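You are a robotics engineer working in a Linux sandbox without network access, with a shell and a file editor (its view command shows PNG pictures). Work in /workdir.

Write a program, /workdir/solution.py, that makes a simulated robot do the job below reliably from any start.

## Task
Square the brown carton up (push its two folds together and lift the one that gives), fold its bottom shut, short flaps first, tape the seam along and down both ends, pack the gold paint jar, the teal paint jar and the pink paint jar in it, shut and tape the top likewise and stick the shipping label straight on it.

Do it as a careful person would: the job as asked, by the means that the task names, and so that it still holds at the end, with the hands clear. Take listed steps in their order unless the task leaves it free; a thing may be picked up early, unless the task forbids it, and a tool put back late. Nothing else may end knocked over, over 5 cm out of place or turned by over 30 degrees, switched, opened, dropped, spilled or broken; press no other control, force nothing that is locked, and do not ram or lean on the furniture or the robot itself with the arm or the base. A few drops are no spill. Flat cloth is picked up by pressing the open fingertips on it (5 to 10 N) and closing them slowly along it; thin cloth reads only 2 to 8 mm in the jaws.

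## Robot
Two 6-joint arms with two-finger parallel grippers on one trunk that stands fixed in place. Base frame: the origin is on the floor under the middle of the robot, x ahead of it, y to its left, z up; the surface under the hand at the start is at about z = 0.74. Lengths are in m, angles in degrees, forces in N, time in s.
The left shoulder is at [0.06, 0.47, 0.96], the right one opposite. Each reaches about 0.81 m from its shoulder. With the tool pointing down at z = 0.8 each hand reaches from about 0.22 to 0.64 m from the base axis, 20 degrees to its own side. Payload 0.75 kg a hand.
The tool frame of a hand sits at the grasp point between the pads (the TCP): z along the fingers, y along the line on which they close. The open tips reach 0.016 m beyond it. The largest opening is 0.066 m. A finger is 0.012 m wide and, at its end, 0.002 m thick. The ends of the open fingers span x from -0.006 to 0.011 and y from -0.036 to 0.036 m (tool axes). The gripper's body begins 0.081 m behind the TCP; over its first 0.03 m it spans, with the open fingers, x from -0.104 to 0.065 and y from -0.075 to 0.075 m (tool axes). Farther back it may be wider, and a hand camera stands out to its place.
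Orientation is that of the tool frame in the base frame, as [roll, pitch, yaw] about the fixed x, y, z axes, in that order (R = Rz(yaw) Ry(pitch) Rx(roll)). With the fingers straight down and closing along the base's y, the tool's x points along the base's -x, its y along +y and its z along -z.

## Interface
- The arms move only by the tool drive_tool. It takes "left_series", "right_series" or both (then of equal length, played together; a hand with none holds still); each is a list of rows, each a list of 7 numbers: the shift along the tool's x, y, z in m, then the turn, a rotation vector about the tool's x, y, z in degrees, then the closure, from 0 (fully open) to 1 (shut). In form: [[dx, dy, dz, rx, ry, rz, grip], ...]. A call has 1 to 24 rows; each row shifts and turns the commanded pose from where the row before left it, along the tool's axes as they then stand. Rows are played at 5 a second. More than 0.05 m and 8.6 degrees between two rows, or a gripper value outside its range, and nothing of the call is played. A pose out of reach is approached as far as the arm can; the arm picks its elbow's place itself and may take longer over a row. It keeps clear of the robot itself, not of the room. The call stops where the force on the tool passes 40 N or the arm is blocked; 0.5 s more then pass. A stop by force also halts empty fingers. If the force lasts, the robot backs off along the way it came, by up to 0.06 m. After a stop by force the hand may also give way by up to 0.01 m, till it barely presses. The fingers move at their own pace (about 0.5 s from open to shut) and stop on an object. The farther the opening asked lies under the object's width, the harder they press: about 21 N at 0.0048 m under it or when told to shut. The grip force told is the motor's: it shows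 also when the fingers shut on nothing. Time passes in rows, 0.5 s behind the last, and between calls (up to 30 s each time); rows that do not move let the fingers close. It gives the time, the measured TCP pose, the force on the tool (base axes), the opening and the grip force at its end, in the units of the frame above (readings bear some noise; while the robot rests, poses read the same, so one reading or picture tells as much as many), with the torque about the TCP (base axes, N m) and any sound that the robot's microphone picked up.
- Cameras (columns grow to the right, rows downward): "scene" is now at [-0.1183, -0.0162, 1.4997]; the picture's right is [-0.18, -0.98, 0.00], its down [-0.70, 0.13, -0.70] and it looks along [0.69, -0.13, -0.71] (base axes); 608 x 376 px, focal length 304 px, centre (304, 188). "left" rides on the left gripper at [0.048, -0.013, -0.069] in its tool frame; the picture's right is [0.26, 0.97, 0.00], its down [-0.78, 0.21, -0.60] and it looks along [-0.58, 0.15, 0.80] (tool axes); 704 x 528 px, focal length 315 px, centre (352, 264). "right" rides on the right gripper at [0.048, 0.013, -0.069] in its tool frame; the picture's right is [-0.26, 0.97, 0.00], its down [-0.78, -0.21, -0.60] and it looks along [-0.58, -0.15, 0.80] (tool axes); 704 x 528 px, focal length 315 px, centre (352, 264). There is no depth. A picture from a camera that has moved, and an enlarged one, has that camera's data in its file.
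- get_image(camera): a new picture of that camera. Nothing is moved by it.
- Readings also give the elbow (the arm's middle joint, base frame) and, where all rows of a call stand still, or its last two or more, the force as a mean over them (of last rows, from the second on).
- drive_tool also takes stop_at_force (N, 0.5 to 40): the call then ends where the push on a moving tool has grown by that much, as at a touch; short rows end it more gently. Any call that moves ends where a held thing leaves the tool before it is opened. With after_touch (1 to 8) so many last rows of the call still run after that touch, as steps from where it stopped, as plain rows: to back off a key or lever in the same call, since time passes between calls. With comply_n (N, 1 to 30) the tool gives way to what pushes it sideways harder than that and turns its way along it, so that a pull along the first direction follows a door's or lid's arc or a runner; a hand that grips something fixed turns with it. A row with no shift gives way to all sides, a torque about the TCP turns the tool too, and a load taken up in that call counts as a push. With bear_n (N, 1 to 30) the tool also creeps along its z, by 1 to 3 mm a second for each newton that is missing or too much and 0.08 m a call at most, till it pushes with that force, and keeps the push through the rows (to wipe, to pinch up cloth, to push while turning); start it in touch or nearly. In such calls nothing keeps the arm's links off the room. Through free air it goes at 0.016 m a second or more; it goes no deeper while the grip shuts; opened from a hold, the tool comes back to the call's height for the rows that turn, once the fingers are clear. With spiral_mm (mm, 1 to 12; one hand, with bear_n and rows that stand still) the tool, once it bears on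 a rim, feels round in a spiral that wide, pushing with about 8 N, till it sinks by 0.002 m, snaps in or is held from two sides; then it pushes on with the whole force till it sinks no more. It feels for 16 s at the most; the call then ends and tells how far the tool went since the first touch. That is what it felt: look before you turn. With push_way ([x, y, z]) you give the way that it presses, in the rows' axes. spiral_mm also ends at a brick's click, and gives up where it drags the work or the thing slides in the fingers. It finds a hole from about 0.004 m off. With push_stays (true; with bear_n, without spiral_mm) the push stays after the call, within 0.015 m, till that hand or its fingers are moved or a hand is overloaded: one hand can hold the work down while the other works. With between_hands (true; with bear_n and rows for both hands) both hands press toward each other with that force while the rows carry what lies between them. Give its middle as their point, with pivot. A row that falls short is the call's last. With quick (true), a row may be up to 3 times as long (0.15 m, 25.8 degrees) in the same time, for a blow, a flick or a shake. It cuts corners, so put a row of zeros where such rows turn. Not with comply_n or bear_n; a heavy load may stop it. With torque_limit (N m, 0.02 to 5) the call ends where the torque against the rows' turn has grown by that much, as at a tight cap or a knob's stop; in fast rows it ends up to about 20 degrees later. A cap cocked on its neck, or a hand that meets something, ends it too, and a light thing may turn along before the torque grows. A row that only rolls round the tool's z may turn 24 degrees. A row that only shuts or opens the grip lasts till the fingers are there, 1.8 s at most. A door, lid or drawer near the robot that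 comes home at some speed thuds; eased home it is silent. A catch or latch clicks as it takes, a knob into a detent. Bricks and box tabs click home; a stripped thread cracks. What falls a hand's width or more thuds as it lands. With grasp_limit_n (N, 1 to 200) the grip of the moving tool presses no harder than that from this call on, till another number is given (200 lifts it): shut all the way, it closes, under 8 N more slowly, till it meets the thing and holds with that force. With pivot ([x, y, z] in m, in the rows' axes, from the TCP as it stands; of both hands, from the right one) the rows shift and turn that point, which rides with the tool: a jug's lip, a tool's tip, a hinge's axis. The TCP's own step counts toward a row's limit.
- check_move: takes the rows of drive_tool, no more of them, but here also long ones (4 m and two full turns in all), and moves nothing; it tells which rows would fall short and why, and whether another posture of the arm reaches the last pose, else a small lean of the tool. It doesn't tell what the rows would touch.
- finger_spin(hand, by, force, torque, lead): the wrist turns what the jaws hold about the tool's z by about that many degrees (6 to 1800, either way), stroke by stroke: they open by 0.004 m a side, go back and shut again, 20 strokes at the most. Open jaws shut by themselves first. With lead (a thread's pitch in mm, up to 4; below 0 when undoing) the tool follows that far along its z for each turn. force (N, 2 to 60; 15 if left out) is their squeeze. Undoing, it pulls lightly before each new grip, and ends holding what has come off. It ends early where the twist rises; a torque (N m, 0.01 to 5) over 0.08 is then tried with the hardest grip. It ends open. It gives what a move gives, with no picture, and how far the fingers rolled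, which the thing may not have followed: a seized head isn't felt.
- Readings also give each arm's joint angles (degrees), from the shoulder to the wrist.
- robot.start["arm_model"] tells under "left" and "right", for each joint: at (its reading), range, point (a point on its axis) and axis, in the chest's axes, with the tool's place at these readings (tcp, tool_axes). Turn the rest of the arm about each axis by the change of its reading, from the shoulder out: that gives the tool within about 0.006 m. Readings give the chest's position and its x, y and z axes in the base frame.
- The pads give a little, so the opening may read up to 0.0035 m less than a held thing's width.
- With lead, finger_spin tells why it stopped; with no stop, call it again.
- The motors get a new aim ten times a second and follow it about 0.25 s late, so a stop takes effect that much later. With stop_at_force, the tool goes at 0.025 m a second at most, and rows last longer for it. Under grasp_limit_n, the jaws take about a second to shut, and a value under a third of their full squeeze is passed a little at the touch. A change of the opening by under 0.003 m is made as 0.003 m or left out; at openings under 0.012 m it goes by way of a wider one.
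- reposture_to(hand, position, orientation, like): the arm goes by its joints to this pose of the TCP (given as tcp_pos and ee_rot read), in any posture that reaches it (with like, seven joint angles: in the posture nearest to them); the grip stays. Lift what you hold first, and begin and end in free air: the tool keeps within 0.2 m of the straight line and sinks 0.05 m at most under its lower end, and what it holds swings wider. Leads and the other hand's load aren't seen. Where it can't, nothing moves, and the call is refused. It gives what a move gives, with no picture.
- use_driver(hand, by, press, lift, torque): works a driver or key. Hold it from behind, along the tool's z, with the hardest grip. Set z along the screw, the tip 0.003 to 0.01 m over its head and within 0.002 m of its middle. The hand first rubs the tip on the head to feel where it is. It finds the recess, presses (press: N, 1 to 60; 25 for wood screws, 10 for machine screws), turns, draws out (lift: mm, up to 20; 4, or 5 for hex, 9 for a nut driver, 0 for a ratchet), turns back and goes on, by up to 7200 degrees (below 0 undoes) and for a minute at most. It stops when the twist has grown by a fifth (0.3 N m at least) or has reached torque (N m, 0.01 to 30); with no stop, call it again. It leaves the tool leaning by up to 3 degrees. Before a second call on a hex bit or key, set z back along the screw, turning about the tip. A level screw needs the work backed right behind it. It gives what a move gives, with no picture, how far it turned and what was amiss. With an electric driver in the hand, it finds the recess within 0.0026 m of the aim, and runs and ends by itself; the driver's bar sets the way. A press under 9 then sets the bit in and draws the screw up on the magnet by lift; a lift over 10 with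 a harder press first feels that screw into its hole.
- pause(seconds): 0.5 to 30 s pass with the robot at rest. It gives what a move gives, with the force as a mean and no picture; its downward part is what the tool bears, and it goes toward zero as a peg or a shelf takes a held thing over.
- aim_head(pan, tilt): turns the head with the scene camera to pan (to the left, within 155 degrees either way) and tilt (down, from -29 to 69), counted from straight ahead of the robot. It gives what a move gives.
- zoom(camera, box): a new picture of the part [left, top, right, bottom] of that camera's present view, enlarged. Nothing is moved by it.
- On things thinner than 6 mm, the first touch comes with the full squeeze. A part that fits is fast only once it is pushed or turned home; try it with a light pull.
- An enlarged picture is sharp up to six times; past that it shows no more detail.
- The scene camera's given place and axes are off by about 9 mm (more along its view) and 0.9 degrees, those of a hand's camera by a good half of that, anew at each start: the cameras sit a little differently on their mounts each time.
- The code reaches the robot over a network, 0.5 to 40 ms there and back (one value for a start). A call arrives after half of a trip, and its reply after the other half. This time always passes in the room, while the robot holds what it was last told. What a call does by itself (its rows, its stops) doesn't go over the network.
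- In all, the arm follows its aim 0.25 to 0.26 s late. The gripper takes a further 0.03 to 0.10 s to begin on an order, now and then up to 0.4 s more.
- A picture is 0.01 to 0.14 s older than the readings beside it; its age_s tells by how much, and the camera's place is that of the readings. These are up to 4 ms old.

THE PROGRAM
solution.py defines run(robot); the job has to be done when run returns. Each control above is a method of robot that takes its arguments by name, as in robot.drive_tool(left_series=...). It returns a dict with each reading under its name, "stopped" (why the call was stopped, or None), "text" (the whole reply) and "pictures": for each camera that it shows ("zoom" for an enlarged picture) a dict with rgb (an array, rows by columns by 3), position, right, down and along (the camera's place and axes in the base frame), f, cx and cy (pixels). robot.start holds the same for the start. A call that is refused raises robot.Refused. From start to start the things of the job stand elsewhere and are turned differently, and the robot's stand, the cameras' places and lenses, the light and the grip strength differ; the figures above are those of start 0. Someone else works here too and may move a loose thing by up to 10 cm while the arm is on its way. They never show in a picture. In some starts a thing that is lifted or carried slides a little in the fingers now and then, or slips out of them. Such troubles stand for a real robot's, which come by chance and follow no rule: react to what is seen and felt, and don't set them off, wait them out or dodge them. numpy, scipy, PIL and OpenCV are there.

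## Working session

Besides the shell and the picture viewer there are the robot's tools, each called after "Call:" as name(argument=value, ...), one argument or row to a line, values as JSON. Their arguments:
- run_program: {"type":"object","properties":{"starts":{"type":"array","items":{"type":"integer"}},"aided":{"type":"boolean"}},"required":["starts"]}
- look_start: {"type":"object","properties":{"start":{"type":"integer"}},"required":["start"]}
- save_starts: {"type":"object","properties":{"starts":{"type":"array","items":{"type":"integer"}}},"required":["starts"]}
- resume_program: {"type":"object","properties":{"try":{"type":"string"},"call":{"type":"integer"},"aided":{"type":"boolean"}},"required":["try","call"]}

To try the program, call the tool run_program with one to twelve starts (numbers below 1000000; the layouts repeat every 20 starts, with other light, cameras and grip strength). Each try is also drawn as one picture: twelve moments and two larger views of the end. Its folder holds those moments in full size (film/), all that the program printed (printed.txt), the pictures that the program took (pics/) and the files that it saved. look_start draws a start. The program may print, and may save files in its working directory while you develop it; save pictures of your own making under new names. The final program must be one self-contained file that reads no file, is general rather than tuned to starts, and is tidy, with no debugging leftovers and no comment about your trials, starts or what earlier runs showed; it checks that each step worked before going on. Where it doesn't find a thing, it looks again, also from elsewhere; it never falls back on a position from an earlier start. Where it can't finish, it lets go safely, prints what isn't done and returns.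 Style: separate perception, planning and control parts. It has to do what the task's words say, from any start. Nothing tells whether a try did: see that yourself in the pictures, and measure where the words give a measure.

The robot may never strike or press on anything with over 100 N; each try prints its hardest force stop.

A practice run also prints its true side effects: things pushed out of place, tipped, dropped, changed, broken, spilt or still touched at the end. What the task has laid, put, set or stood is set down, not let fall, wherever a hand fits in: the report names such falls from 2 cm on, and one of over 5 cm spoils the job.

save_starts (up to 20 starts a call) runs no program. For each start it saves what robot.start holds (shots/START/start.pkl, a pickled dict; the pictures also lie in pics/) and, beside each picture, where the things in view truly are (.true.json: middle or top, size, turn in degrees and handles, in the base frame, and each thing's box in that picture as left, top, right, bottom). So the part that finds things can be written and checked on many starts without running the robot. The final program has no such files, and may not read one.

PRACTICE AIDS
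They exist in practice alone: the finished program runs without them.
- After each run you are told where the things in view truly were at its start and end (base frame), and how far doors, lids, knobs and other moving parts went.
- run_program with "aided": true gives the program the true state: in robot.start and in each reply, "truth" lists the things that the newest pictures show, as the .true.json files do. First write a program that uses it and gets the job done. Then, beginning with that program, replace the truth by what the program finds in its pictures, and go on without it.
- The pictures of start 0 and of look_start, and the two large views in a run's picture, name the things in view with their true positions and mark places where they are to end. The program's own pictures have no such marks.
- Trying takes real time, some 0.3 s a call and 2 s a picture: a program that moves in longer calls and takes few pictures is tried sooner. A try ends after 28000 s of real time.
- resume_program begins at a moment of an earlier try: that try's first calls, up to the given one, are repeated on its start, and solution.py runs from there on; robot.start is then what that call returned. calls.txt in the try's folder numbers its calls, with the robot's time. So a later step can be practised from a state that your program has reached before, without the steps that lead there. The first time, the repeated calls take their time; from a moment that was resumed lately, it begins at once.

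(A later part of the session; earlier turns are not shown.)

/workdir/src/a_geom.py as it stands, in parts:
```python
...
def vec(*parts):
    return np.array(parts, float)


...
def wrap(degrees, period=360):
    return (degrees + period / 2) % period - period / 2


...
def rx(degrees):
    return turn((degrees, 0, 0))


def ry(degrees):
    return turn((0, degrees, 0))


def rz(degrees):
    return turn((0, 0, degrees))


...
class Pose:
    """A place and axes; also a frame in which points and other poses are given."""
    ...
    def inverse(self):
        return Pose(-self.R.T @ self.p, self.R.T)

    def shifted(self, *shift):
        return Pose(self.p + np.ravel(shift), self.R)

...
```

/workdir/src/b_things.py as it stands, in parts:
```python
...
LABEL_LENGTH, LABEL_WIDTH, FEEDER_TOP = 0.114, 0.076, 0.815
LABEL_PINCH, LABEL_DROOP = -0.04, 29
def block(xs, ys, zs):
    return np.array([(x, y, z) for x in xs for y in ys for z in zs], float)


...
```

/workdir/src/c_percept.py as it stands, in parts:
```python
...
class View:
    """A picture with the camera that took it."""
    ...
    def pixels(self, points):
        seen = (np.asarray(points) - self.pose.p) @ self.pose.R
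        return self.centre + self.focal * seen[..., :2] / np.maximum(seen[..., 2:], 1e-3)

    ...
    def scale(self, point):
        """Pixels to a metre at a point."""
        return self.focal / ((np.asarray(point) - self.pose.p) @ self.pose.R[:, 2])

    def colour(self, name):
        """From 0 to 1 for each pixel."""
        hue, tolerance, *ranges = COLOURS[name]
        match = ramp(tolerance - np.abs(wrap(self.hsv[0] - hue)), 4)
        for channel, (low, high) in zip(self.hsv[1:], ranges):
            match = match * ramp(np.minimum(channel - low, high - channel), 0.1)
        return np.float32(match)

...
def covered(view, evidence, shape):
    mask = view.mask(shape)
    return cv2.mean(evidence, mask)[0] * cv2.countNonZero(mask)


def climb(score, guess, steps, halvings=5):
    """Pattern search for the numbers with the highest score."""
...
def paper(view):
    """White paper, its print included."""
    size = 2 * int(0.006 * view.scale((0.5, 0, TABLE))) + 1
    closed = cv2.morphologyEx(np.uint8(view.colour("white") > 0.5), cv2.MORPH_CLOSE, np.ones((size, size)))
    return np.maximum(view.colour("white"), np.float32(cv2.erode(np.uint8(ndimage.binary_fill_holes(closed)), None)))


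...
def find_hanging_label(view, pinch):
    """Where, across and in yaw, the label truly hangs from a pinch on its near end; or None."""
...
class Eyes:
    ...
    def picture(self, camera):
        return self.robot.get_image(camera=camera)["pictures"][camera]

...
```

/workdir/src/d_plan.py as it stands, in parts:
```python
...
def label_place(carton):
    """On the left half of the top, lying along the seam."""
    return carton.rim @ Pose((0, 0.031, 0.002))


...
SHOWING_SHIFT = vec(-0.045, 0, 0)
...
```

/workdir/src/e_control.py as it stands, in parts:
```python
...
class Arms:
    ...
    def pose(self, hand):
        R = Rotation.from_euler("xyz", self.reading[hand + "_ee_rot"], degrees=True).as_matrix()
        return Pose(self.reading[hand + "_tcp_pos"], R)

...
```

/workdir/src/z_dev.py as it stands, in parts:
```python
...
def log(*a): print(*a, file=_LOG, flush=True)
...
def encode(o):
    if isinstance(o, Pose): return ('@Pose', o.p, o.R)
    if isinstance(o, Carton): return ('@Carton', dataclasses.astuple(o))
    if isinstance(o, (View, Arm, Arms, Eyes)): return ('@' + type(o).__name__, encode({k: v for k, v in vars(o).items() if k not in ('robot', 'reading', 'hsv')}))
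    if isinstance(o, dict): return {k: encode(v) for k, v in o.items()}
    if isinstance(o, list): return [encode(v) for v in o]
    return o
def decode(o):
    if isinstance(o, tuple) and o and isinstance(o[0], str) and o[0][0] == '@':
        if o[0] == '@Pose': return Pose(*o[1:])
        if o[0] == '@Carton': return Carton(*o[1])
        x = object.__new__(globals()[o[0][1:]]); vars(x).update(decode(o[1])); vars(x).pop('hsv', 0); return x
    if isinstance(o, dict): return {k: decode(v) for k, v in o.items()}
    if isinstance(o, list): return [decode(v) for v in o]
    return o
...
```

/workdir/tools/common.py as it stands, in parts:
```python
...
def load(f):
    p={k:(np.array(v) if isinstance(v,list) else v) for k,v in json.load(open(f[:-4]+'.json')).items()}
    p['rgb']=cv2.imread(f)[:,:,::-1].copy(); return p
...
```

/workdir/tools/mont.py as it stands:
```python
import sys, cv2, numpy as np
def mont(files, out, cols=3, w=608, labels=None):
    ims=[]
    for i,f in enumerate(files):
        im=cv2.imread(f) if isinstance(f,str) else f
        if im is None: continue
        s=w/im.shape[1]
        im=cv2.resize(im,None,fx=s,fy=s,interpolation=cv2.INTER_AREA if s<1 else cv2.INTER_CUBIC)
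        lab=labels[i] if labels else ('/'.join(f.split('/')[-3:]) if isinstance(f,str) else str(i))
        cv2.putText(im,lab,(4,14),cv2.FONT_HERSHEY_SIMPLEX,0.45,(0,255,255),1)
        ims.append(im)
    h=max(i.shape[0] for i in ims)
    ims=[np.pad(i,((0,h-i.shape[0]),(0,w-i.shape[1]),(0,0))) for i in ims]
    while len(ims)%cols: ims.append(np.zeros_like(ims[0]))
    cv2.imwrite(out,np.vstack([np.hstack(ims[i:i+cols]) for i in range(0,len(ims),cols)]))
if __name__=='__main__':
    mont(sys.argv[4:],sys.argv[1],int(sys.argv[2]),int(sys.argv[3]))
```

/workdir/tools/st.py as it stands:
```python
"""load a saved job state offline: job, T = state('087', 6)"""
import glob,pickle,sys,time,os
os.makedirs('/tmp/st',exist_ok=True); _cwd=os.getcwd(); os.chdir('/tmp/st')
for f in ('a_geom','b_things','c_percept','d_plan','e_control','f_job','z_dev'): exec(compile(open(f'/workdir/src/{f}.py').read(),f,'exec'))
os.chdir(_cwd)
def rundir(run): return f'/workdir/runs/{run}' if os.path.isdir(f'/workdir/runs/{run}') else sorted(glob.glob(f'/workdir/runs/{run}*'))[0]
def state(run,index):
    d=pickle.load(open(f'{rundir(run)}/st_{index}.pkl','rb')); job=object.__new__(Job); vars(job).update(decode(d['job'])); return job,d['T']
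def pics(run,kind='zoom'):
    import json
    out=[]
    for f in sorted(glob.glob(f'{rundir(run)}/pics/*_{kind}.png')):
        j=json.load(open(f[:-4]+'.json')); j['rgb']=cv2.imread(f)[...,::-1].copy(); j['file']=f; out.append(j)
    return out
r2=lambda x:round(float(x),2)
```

Call:
resume_program(
  try="runs/104_start62",
  call=530,
  aided=true,
)

```text
start 62: the program ran to its end; ended at 1186 s after 81 calls; force stops 0; side effects: none; picture: runs/106_start62/film.png
truly, at the start (base frame, m): brown carton middle [0.378, -0.175, 0.742], turned -90.0 degrees; gold paint jar middle [0.423, 0.154, 0.772], turned 150.0 degrees; brown carton inside top [0.336, -0.175, 0.818], turned -90.0 degrees; teal paint jar middle [0.307, 0.054, 0.772], turned 155.0 degrees; pink paint jar middle [0.405, -0.013, 0.772], turned -124.0 degrees; shipping label middle [0.52, 0.08, 0.815], turned -90.0 degrees; brown carton back wall middle [0.378, -0.325, 0.751], turned to 178.0 degrees (shut 90.0, open 0.0); brown carton back top flap middle [0.464, -0.325, 0.751], turned to 0.0 degrees (shut 90.0, open 0.0); brown carton left wall middle [0.378, -0.14, 0.748], turned to 2.0 degrees (shut 90.0, open 0.0); brown carton front top flap middle [0.464, -0.175, 0.742], turned to 0.0 degrees (shut 90.0, open 0.0); brown carton back bottom flap middle [0.292, -0.325, 0.751], turned to 0.0 degrees (shut 90.0, open 0.0); brown carton left top flap middle [0.46, -0.14, 0.748], turned to 0.0 degrees (shut 90.0, open 0.0); label feeder middle [0.546, 0.08, 0.777], turned -90.0 degrees; brown carton front bottom flap middle [0.292, -0.175, 0.742], turned to 0.0 degrees (shut 90.0, open 0.0); brown carton left bottom flap middle [0.296, -0.14, 0.748], turned to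 0.0 degrees (shut 90.0, open 0.0); purple t-shirt middle [0.349, 0.303, 0.761], its own corners (two of the hem, then the upper outer ends) [[0.306, 0.295, 0.745], [0.292, 0.322, 0.742], [0.335, 0.258, 0.741], [0.292, 0.376, 0.741]], the middle of its top edge [0.388, 0.292, 0.746], 27% lying open
truly, at the end (base frame, m): brown carton middle [0.412, -0.064, 0.79], turned -41.0 degrees; shipping label middle [0.382, -0.102, 0.84], turned -137.0 degrees
truly, parts that move: brown carton back wall turns from 90 (shut) to 0 (open) degrees: 178 at the start, 90.7 to 178 on the way, 90.7 at the end; brown carton back top flap turns from 90 (shut) to 0 (open) degrees: 0 at the start, 0 to 90.6 on the way, 90.3 at the end; brown carton left wall turns from 90 (shut) to 0 (open) degrees: 2 at the start, 2 to 89.3 on the way, 89.3 at the end; brown carton front top flap turns from 90 (shut) to 0 (open) degrees: 0 at the start, 0 to 91 on the way, 90.9 at the end; brown carton back bottom flap turns from 90 (shut) to 0 (open) degrees: 0 at the start, 0 to 0 on the way, 0 at the end; brown carton left top flap turns from 90 (shut) to 0 (open) degrees: 0 at the start, 0 to 102.4 on the way, 102 at the end; brown carton front bottom flap turns from 90 (shut) to 0 (open) degrees: 0 at the start, 0 to 0 on the way, 0 at the end; brown carton left bottom flap turns from 90 (shut) to 0 (open) degrees: 0 at the start, 0 to 0 on the way, 0 at the end
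```

```bash
cd /workdir && cut -c1-210 runs/106_start62/log.txt | awk 'NR<=100'
```

```text
=== 17 stick the label on (after call 530, t=1062.4, real 0)
#532 find:1537 zoom scene
>> find_label [520 81 815] 0
>> saw label [520 81] 0 ERR [0 1 0] 0.0
#534 find:1537 zoom scene
>> saw carton [360 -122] h49.1 roll0 sk0.0 fl90 ERR [-1 1 1] h0.4 sk0.7
>> plan_label [15.0, -7.0] strain 0.00 (0s)
#535 take_label:2011 |l p[362 783 1384] e[-3 0 0] F[0 0 2] w0.0  label[520 80 815] yaw0 tilt0 z[814 816]
#536 take_label:2011 |l p[503 80 1000] e[1 -1 0] F[1 -1 4] w0.0 || C[361 -124 790] hrt[49 0 0] sk-1 btf=91 ftf=91 ltf=102 rtf=102 label[520 80 815] yaw0 tilt0 z[814 816]
#537 take_label:2011 |l p[496 84 880] e[1 -1 1] F[2 -2 3] w0.0  label[520 80 815] yaw0 tilt0 z[814 816]
#538 take_label:2012 |l p[494 84 844] e[-1 -1 0] F[-5 8 6] w0.0  label[520 80 815] yaw0 tilt0 z[814 816]
#539 take_label:2014 |l p[494 83 844] e[0 -2 2] F[-5 7 5] w0.0  label[520 80 815] yaw0 tilt0 z[814 816]
#540 take_label:2014 |l p[494 84 840] e[-1 -1 1] F[-5 8 5] w0.0  label[520 80 815] yaw0 tilt0 z[814 816]
#541 take_label:2014 |l p[494 83 839] e[-1 -1 2] F[-5 8 6] w0.0  label[520 80 815] yaw0 tilt0 z[814 816]
#542 take_label:2014 |l p[494 84 837] e[-1 -1 1] F[-4 8 4] w0.0  label[520 80 815] yaw0 tilt0 z[814 816]
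#543 take_label:2014 |l p[494 84 834] e[-1 -1 1] F[-5 8 5] w0.0  label[520 80 815] yaw0 tilt0 z[814 816]
#544 take_label:2014 |l p[494 84 832] e[-1 -1 1] F[-4 8 6] w0.0  label[520 80 815] yaw0 tilt0 z[814 816]
#545 take_label:2014 |l p[494 84 830] e[-1 0 1] F[-4 8 6] w0.0  label[520 80 815] yaw0 tilt0 z[814 816]
#546 take_label:2014 |l p[493 85 827] e[-1 0 0] F[-5 8 6] w0.0  label[520 80 815] yaw0 tilt0 z[814 816]
#547 take_label:2014 |l p[494 84 825] e[-1 0 1] F[-4 8 6] w0.0  label[520 80 815] yaw0 tilt0 z[814 816]
#548 take_label:2014 |l p[493 84 823] e[-2 0 1] F[-5 8 6] w0.0  label[520 80 815] yaw0 tilt0 z[814 816]
#549 take_label:2014 |l p[494 84 821] e[-1 -1 1] F[-5 8 6] w0.0  label[520 80 815] yaw0 tilt0 z[814 816]
#550 take_label:2014 |l p[494 84 821] e[-1 -1 3] F[-5 8 8] w0.0  label[520 80 815] yaw0 tilt0 z[814 816]
#551 take_label:2014 |l p[494 83 821] e[0 -2 6] F[-7 9 10] w0.0  label[520 80 815] yaw0 tilt0 z[814 816]
#552 take_label:2016 |l p[418 85 816] e[-1 0 1] F[-3 8 5] w35.1  label[520 80 815] yaw0 tilt0 z[814 816]
#553 take_label:2018 |l p[468 85 815] e[-1 0 0] F[-6 8 6] w35.1  label[520 80 815] yaw0 tilt0 z[814 816]
#554 take_label:2019 |l p[470 84 815] e[-2 0 0] F[-6 9 6] w35.1  label[520 80 815] yaw0 tilt0 z[814 816]
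#555 take_label:2019 |l p[472 84 815] e[-1 0 0] F[-6 7 6] w35.1  label[520 80 815] yaw0 tilt0 z[814 816]
#556 take_label:2019 |l p[474 85 815] e[-2 0 0] F[-5 8 7] w35.1  label[520 80 815] yaw0 tilt0 z[814 816]
#557 take_label:2019 |l p[476 84 815] e[-2 -1 1] F[-6 8 6] w35.1  label[520 80 815] yaw0 tilt0 z[814 816]
#558 take_label:2019 |l p[479 84 815] e[-1 -1 1] F[-6 8 6] w35.1  label[520 80 815] yaw0 tilt0 z[814 816]
#559 take_label:2019 |l p[481 84 815] e[-1 0 0] F[-6 8 7] w35.1  label[520 80 815] yaw0 tilt0 z[814 816]
#560 take_label:2019 |l p[483 85 816] e[-1 0 1] F[-7 7 6] w35.1  label[520 80 815] yaw0 tilt0 z[814 816]
#561 take_label:2019 |l p[486 84 815] e[-1 0 1] F[-6 7 6] w35.1  label[520 80 815] yaw0 tilt0 z[814 816]
#562 take_label:2019 |l p[488 84 815] e[-1 0 1] F[-7 8 5] w35.1  label[520 80 815] yaw0 tilt0 z[814 816]
#563 take_label:2019 |l p[490 85 814] e[-1 0 0] F[-6 8 5] w35.1  label[520 80 815] yaw0 tilt0 z[814 816]
#564 take_label:2019 |l p[492 85 815] e[-1 0 0] F[-7 9 6] w35.1  label[520 80 815] yaw0 tilt0 z[814 816]
#565 take_label:2019 |l p[494 84 815] e[-2 0 0] F[-10 11 7] w35.1  label[520 80 815] yaw0 tilt0 z[814 816]
#566 take_label:2019 |l p[494 83 814] e[-4 -2 0] F[-14 14 8] w35.1  label[520 80 815] yaw0 tilt0 z[814 816]
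#567 take_label:2019 |l p[494 82 813] e[-6 -3 -1] F[-17 14 8] w35.1  label[520 80 815] yaw0 tilt0 z[814 816]
#568 take_label:2021 |l p[477 85 816] e[0 0 2] F[8 -7 -8] w0.0  label[518 80 820] yaw0 tilt0 z[815 824]
#569 take_label:2022 |l p[382 85 855] e[-1 0 -2] F[4 -9 -8] w0.0  label[417 79 835] yaw3 tilt31 z[806 863]
#570 take_label:2022 |l p[363 85 863] e[-1 1 -2] F[4 -9 -8] w0.0  label[398 80 842] yaw3 tilt31 z[814 871]
#571 take_label:2024 |l p[362 86 923] e[-2 1 -1] F[1 -6 -8] w0.0  label[398 82 904] yaw3 tilt30 z[876 933]
#572 aim_label:2033 |l p[314 -77 912] e[-2 1 1] F[-5 11 3] w0.0  label[-26 -4 99]rel yaw3 tilt31 z[860 917]
#574 glimpse_carton:1553 zoom scene
#576 aim_label:2040 zoom scene
>> find_hanging_label [313 -89 912] -34
#577 stick_label:2054 |l p[356 -64 858] e[-2 -1 1] F[1 -2 4] w0.0  label[3 29 60]rel yaw-6 tilt11 z[839 861]
#578 stick_label:2054 |l p[356 -64 854] e[-2 -1 2] F[1 -1 4] w0.0  label[3 29 58]rel yaw-6 tilt6 z[839 857]
#579 stick_label:2055 |l p[355 -64 852] e[-2 -1 2] F[0 -1 4] w0.0  label[3 29 57]rel yaw-6 tilt3 z[839 855]
#580 stick_label:2055 |l p[355 -63 850] e[-2 0 2] F[-1 4 6] w0.0  label[3 29 56]rel yaw-6 tilt0 z[839 853]
#581 stick_label:2055 |l p[356 -64 850] e[-2 -1 5] F[-5 10 8] w0.0  label[3 29 56]rel yaw-6 tilt1 z[839 853]
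#582 stick_label:2055 |l p[356 -64 850] e[-2 -1 7] F[-7 11 10] w0.0  label[3 29 56]rel yaw-6 tilt1 z[839 853]
#583 stick_label:2056 |l p[356 -64 850] e[-2 -1 2] F[1 -2 -6] w0.0 || C[361 -124 790] hrt[49 0 0] sk-1 btf=90 ftf=91 ltf=102 rtf=102 label[3 29 56]rel yaw-6 tilt1 z[839 853]
#584 stick_label:2057 |r p[359 -668 1247] e[0 -2 -4] F[0 -1 -5] w0.0  label[3 29 57]rel yaw-6 tilt2 z[839 854]
#585 stick_label:2057 |r p[410 -129 908] e[-1 1 1] F[2 1 6] w0.0  label[3 29 57]rel yaw-6 tilt4 z[839 855]
#586 stick_label:2058 |r p[411 -128 874] e[0 2 -1] F[3 1 5] w0.0  label[3 29 57]rel yaw-6 tilt4 z[839 856]
#587 stick_label:2059 |r p[410 -129 873] e[-1 1 0] F[2 2 4] w0.0  label[3 29 58]rel yaw-6 tilt5 z[839 856]
#588 stick_label:2059 |r p[410 -128 871] e[0 2 0] F[1 0 5] w0.0  label[3 29 58]rel yaw-6 tilt5 z[839 856]
#589 stick_label:2059 |r p[410 -129 869] e[-1 1 0] F[3 2 4] w0.0  label[3 29 58]rel yaw-6 tilt5 z[839 856]
#590 stick_label:2059 |r p[409 -129 866] e[-1 1 0] F[3 2 5] w0.0  label[3 29 58]rel yaw-6 tilt5 z[839 856]
#591 stick_label:2059 |r p[409 -130 864] e[-1 1 1] F[2 2 4] w0.0  label[3 29 58]rel yaw-6 tilt5 z[839 856]
#592 stick_label:2059 |r p[410 -129 862] e[-1 1 0] F[3 2 5] w0.0  label[3 29 58]rel yaw-6 tilt6 z[839 857]
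#593 stick_label:2059 |r p[409 -129 859] e[-1 1 0] F[0 0 4] w0.0  label[3 29 58]rel yaw-6 tilt6 z[839 857]
#594 stick_label:2059 |r p[410 -129 857] e[-1 1 0] F[2 2 4] w0.0  label[3 29 58]rel yaw-6 tilt6 z[839 857]
#595 stick_label:2059 |r p[410 -129 857] e[-1 1 2] F[1 0 7] w0.0  label[3 29 58]rel yaw-6 tilt8 z[839 857]
#596 stick_label:2059 |r p[410 -128 856] e[0 2 4] F[-1 -2 9] w0.0  label[3 29 58]rel yaw-6 tilt9 z[839 857]
#597 stick_label:2061 |l p[327 -31 856] e[-2 0 0] F[5 -10 -8] w11.9  label[1 29 51]rel yaw-7 tilt3 z[839 842]
#598 stick_label:2062 |l p[300 0 891] e[-1 1 -1] F[4 -9 -8] w11.9  label[2 30 51]rel yaw-7 tilt3 z[839 842]
#599 stick_label:2063 |l p[523 576 1368] e[-2 2 2] F[0 0 -4] w11.9  label[2 30 51]rel yaw-7 tilt3 z[839 842]
#600 stick_label:2063 |l p[306 775 1497] e[1 0 2] F[1 2 -3] w11.9  label[2 30 51]rel yaw-7 tilt3 z[839 843]
#602 stick_label:2065 |r p[381 -103 857] e[1 1 5] F[2 -2 13] w0.0  label[2 30 50]rel yaw-7 tilt1 z[839 841]
#603 stick_label:2065 |r p[364 -62 858] e[0 1 6] F[2 -1 12] w0.0 || C[361 -123 790] hrt[49 0 0] sk-1 btf=90 ftf=91 ltf=102 rtf=102 label[2 30 50]rel yaw-7 tilt1 z[839 841]
#604 stick_label:2065 |r p[339 -90 858] e[1 1 6] F[-1 -2 12] w0.0  label[2 30 50]rel yaw-7 tilt1 z[839 841]
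#605 stick_label:2065 |r p[400 -144 856] e[1 0 5] F[0 -1 11] w0.0  label[2 30 50]rel yaw-7 tilt1 z[839 841]
#606 stick_label:2065 |r p[424 -115 857] e[0 0 5] F[0 -2 11] w0.0 || C[362 -123 790] hrt[49 0 0] sk-1 btf=90 ftf=91 ltf=102 rtf=102 label[2 30 50]rel yaw-6 tilt1 z[839 841]
#607 stick_label:2066 |r p[424 -115 891] e[0 0 -1] F[-1 -2 -7] w0.0  label[2 29 50]rel yaw-6 tilt1 z[839 841]
#608 stick_label:2067 |r p[353 -660 1241] e[1 1 -2] F[6 -6 9] w0.0 ||  label[2 29 50]rel yaw-6 tilt1 z[839 841]
#611 stick_label:2068 zoom scene
>> find_label [381 -100 842] -47
=== 18 leave the tape gun in its place (after call 611, t=1184.8, real 254)
=== 19 END (after call 611, t=1184.8, real 254)
```

View /workdir/runs/106_start62/film.png

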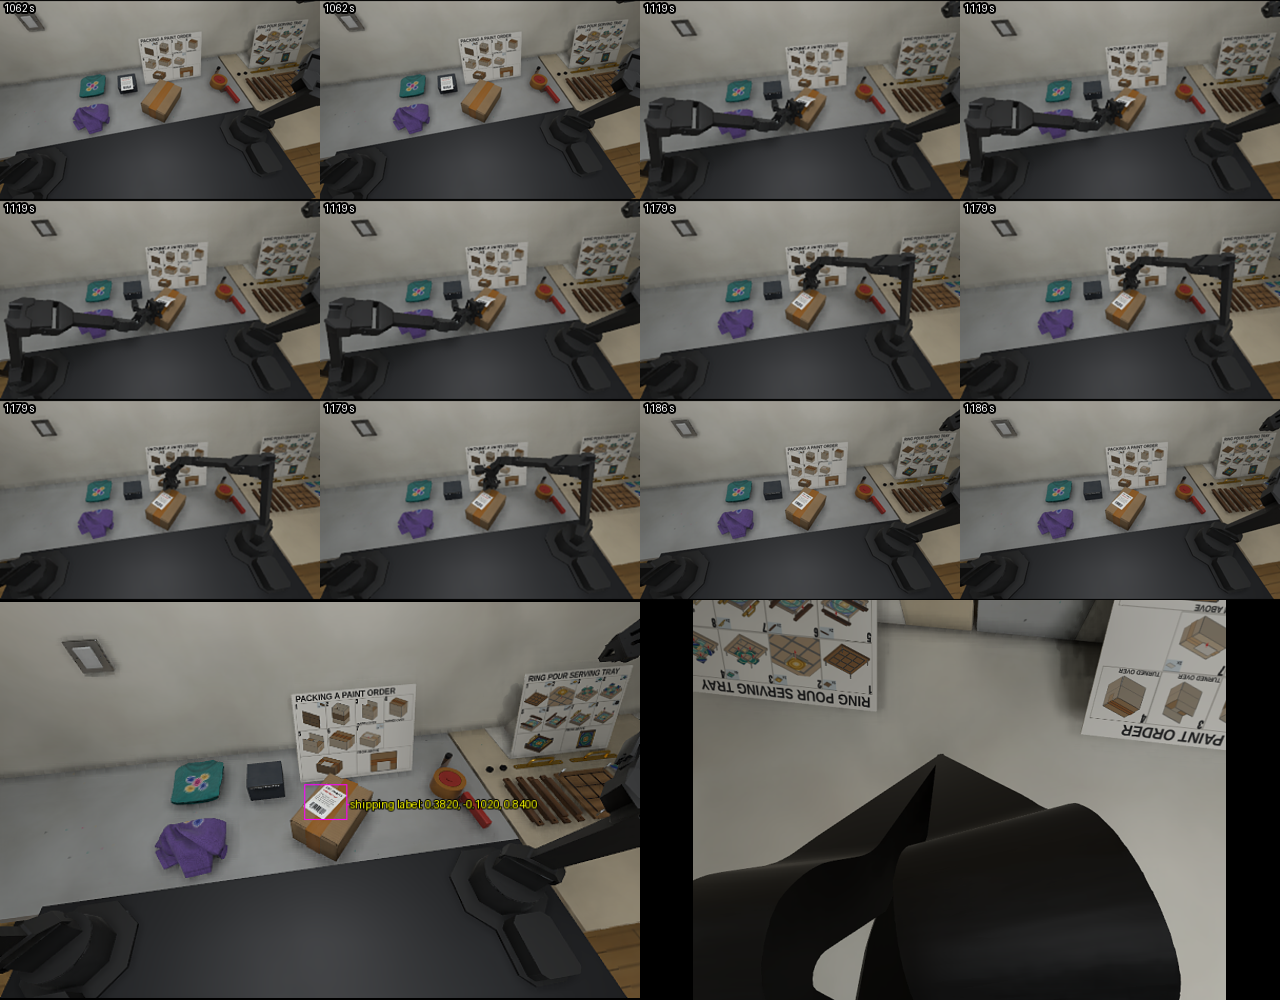

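```bash
cd /workdir && ls runs/106_start62/pics/*.png | head -20; python3 tools/mont.py /tmp/m.png 3 608 $(ls runs/106_start62/pics/*zoom.png | tail -3)
```

```text
runs/106_start62/pics/586_zoom.png
runs/106_start62/pics/588_zoom.png
runs/106_start62/pics/590_zoom.png
runs/106_start62/pics/630_zoom.png
runs/106_start62/pics/633_zoom.png
runs/106_start62/pics/669_zoom.png
```

View /tmp/m.png

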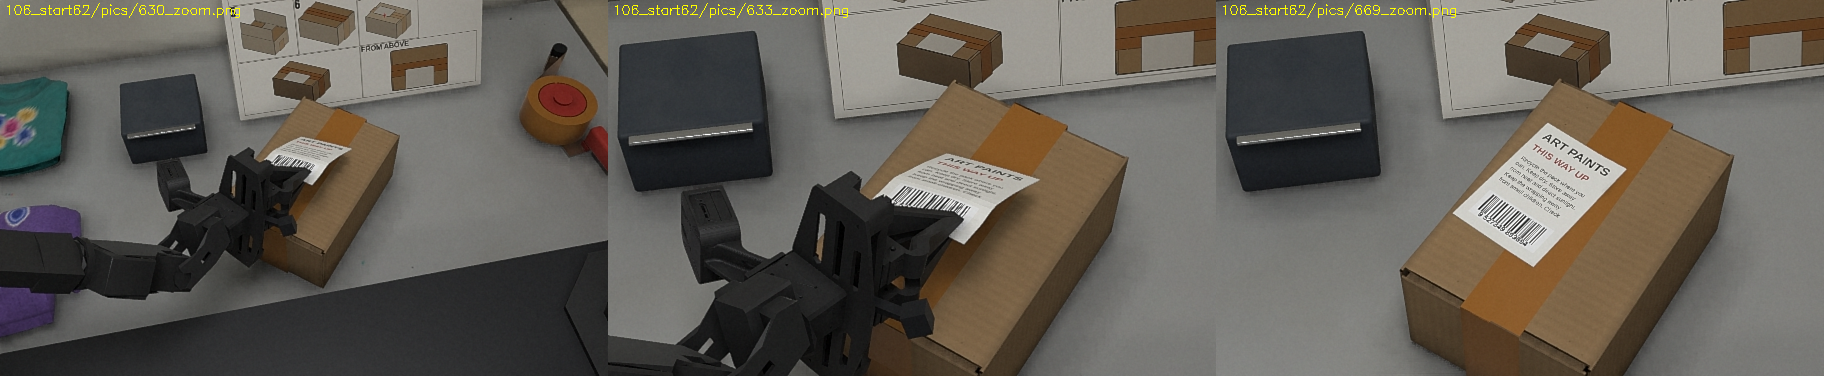

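```bash
cd /workdir && for r in runs/10[2346]*; do n=$(grep -c "find_hanging_label" $r/log.txt 2>/dev/null); [ "$n" != 0 ] && [ -n "$n" ] && echo "$r $(grep -B3 -m1 'find_hanging_label' $r/log.txt | grep -o 'label\[.*' | tail -1) | $(grep -m1 find_hanging_label $r/log.txt | cut -c23-) | $(grep -o 'label\[.*' $r/log.txt | tail -1) | $(grep 'saw carton' $r/log.txt | tail -1 | cut -c15-32)"; done
```

```text
runs/103_start31 label[3 28 102]rel yaw-2 tilt32 z[864 920] | [380 -56 912] -38 | label[-7 24 52]rel yaw1 tilt4 z[840 844] | [377 -98] h52.8 ro
runs/103_start32 label[3 30 101]rel yaw1 tilt31 z[865 916] | [363 -73 912] -39 | label[-5 26 51]rel yaw1 tilt4 z[839 843] | [360 -114] h50.2 r
runs/104_start43 label[5 24 101]rel yaw-1 tilt32 z[863 918] | [336 -79 912] -40 | label[-5 29 50]rel yaw0 tilt1 z[839 840] | [335 -115] h50.1 r
runs/104_start44 label[5 24 101]rel yaw-1 tilt30 z[865 918] | [341 -81 912] -45 | label[-4 30 49]rel yaw1 tilt1 z[839 840] | [340 -117] h47.1 r
runs/104_start49 label[374 -118 882] yaw-35 tilt29 z[855 908] | [343 -103 912] -32 | label[362 -104 813] yaw-34 tilt34 z[782 844] | [286 -265] h89.8 r
runs/104_start52 label[2 31 100]rel yaw0 tilt31 z[864 916] | [361 -68 912] -40 | label[-7 26 51]rel yaw0 tilt4 z[839 843] | [356 -110] h50.4 r
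runs/104_start54 label[3 27 105]rel yaw1 tilt31 z[869 921] | [346 -72 912] -38 | label[-7 26 50]rel yaw0 tilt1 z[839 841] | [345 -111] h52.2 r
runs/104_start55 label[7 76 102]rel yaw-2 tilt30 z[866 918] | [378 -50 912] -32 | label[-5 57 50]rel yaw-5 tilt0 z[840 841] | [370 -103] h54.6 r
runs/104_start56 label[3 26 101]rel yaw0 tilt31 z[865 917] | [384 -65 912] -37 | label[-6 33 50]rel yaw2 tilt0 z[840 841] | [385 -103] h53.9 r
runs/104_start57 label[7 32 108]rel yaw0 tilt28 z[873 923] | [390 -68 912] -38 | label[-5 22 53]rel yaw1 tilt6 z[839 846] | [385 -114] h53.1 r
runs/104_start59 label[0 29 100]rel yaw0 tilt30 z[864 917] | [360 -69 912] -34 | label[-11 31 50]rel yaw2 tilt1 z[839 840] | [363 -107] h58.0 r
runs/104_start60 label[4 39 86]rel yaw-4 tilt32 z[845 908] | [390 -67 912] -42 | label[-5 34 50]rel yaw1 tilt1 z[839 840] | [386 -109] h51.2 r
runs/104_start62 label[-19 45 94]rel yaw-8 tilt31 z[855 912] | [358 -90 912] -33 | label[-23 51 50]rel yaw-18 tilt1 z[839 841] | [255 -210] h91.9 r
runs/106_start62 label[-26 -4 99]rel yaw3 tilt31 z[860 917] | [313 -89 912] -34 | label[2 29 50]rel yaw-6 tilt1 z[839 841] | [360 -122] h49.1 r
```

```bash
cd /workdir && cat > /tmp/hl.py <<'EOF'
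exec(open('tools/st.py').read())
import re
data=[]
for r in ['103_start31','103_start32','104_start43','104_start44','104_start52','104_start54','104_start55','104_start56','104_start57','104_start59','104_start60','106_start62']:
    job,T=state(r,17); L=open(f'runs/{r}/log.txt').read().split('\n')
    k=[i for i,l in enumerate(L) if 'find_hanging_label' in l][0]; n=int(L[k-1].split()[0][1:])
    hist=pickle.load(open(f'runs/{r}/truth.pkl','rb'))
    t=[h['shipping label'] for m,h in hist.items() if m<=n and 'shipping label' in h][-1]
    c=[l for l in L[:k] if 'saw carton' in l][-1]; m=re.search(r'\[(-?\d+) (-?\d+)\] h([\d.]+)',c)
    carton=job.carton.at((int(m[1])/1000,int(m[2])/1000,float(m[3])))
    place=label_place(carton); shown=place.shifted(SHOWING_SHIFT) if r[:3]=='106' else place
    pinch=shown@Pose((LABEL_PINCH+0.017,0,0.07))
    P=pics(r,'zoom')[-2]
    data.append((r,encode(View(P,job.eyes.mount,job.eyes.grey)),encode(pinch),t))
pickle.dump(data,open('/tmp/hl.pkl','wb'))
EOF
python3 /tmp/hl.py; cat > /tmp/hl2.py <<'EOF'
exec(open('tools/st.py').read())
data=[(r,decode(v),decode(p),t) for r,v,p,t in pickle.load(open('/tmp/hl.pkl','rb'))]
def bent(pose,tilts):
    piece=block((0,LABEL_LENGTH/len(tilts)),(-LABEL_WIDTH/2,LABEL_WIDTH/2),(0,))
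    at=pose@Pose((0,0,0),ry(tilts[0]))@Pose((-LABEL_LENGTH/2-LABEL_PINCH,0,0)); p=at.p; out=[]
    for t in tilts:
        f=Pose(p,pose.R@ry(t)); out.append(f@piece); p=f@(LABEL_LENGTH/len(tilts),0,0)
    return out
ims=[]
for r,v,pinch,t in data:
    sheet=paper(v); ev=np.maximum(2*sheet-1,v.colour('dark')-1)
    old=find_hanging_label(v,pinch)
    usual=vec(.008,.015,5,4,6,6,3)
    def shape(x): return bent(pinch@Pose((x[0],x[1],0),rz(x[2])@rx(x[6])),(14+x[3],31+x[4],39+x[5]))
    best,a=climb(lambda x:covered(v,ev,shape(x))/v.scale(pinch.p)**2-0.00001*np.sum((x/usual)**2),np.zeros(7),usual,4)
    ty=wrap(t['yaw']+90-pinch.yaw,180); tp=pinch.inverse()@t['centre']
    print(r,'true yaw %.1f y %.0f z %.0f'%(ty,tp[1]*1000,tp[2]*1000),'old %.1f'%wrap(old.yaw-pinch.yaw),'new',np.round(best*(1000,1000,1,1,1,1,1),1),'cy %.0f'%(1000*(pinch.inverse()@shape(best)[1].mean(0))[1]))
    im=v.picture['rgb'][...,::-1].copy()
    for part in shape(best): cv2.polylines(im,[cv2.convexHull(np.int32(v.pixels(part)))],True,(0,255,0),1)
    ims.append(im[60:330,100:500])
cv2.imwrite('/tmp/m.png',np.vstack([np.hstack(ims[k:k+4]) for k in range(0,12,4)]))
EOF
python3 /tmp/hl2.py
```

```text
103_start31 true yaw -1.8 y 3 z -19 old -0.6 new [-3.5  1.9 -2.5  1.2  0.4 -1.9 -2.4] cy -0
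103_start32 true yaw -0.2 y -1 z -21 old -0.3 new [-7.5  0.   0.6  1.8  0.8 -4.1 -1.1] cy 0Traceback (most recent call last):
  File "/tmp/hl2.py", line 17, in <module>
    print(r,'true yaw %.1f y %.0f z %.0f'%(ty,tp[1]*1000,tp[2]*1000),'old %.1f'%wrap(old.yaw-pinch.yaw),'new',np.round(best*(1000,1000,1,1,1,1,1),1),'cy %.0f'%(1000*(pinch.inverse()@shape(best)[1].mean(0))[1]))
                                                                                     ^^^^^^^
AttributeError: 'NoneType' object has no attribute 'yaw'
```

View /tmp/m.png

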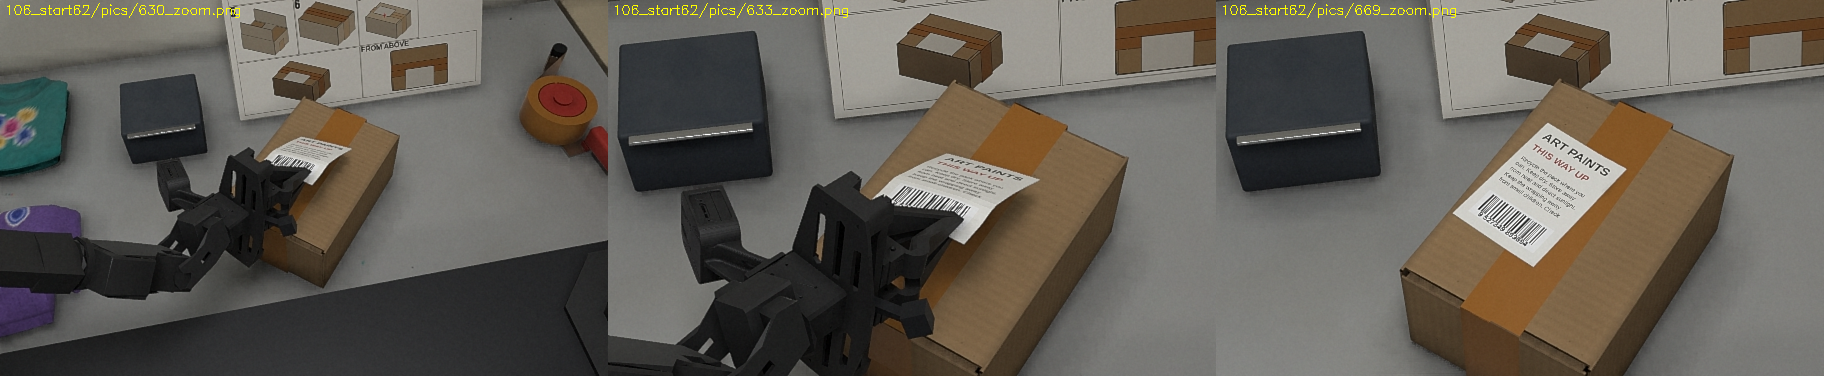

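```bash
cd /workdir && sed -i "s/P=pics(r,'zoom')\[-2\]/P=pics(r,'zoom')[-1-sum('zoom scene' in l for l in L[k:])]/" /tmp/hl.py && python3 /tmp/hl.py && python3 /tmp/hl2.py
```

```text
103_start31 true yaw -1.8 y 3 z -19 old -0.6 new [-3.5  1.9 -2.5  1.2  0.4 -1.9 -2.4] cy -0
103_start32 true yaw -0.2 y -1 z -21 old -0.3 new [-7.5  0.   0.6  1.8  0.8 -4.1 -1.1] cy 0
104_start43 true yaw -1.1 y -3 z -20 old -0.6 new [-6.5 -2.8 -0.9  6.  -1.5 -5.6 -2.2] cy -4
104_start44 true yaw -1.1 y -4 z -20 old -2.2 new [-4.5 -7.5 -2.5 -3.5 -2.2 -1.9  1.7] cy -9
104_start52 true yaw -0.4 y 1 z -21 old 0.0 new [-8.5  0.9  0.3  0.2  0.8 -4.1 -1.1] cy 1
104_start54 true yaw -0.2 y -1 z -16 old -0.3 new [-4.   0.  -0.9  4.2 -1.5 -6.  -0.4] cy -1
104_start55 true yaw 5.4 y 20 z -19 old 3.8 new [-4.5 15.   3.8  1.  -3.8 -4.9  0.9] cy 18
104_start56 true yaw -0.9 y -6 z -20 old -1.2 new [-9.5 -3.8 -0.3  2.  -1.1 -5.6 -0.4] cy -4
104_start57 true yaw -0.1 y 4 z -13 old 0.0 new [ 4.   3.8 -1.2 -4.5 -5.2  0.8  1.5] cy 3
104_start59 true yaw -1.0 y -2 z -21 old -1.9 new [-3.5 -4.7 -0.6  0.  -0.4 -4.1  1.5] cy -5
104_start60 true yaw -4.2 y 9 z -35 old -2.5 new [-18.5   0.   -4.7  -0.2  -6.4   3.4   7.3] cy -1
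106_start62 true yaw 2.9 y -6 z -22 old 7.2 new [-2.  -4.7  4.7  0.5 -0.4 -6.4 -9. ] cy -4
```

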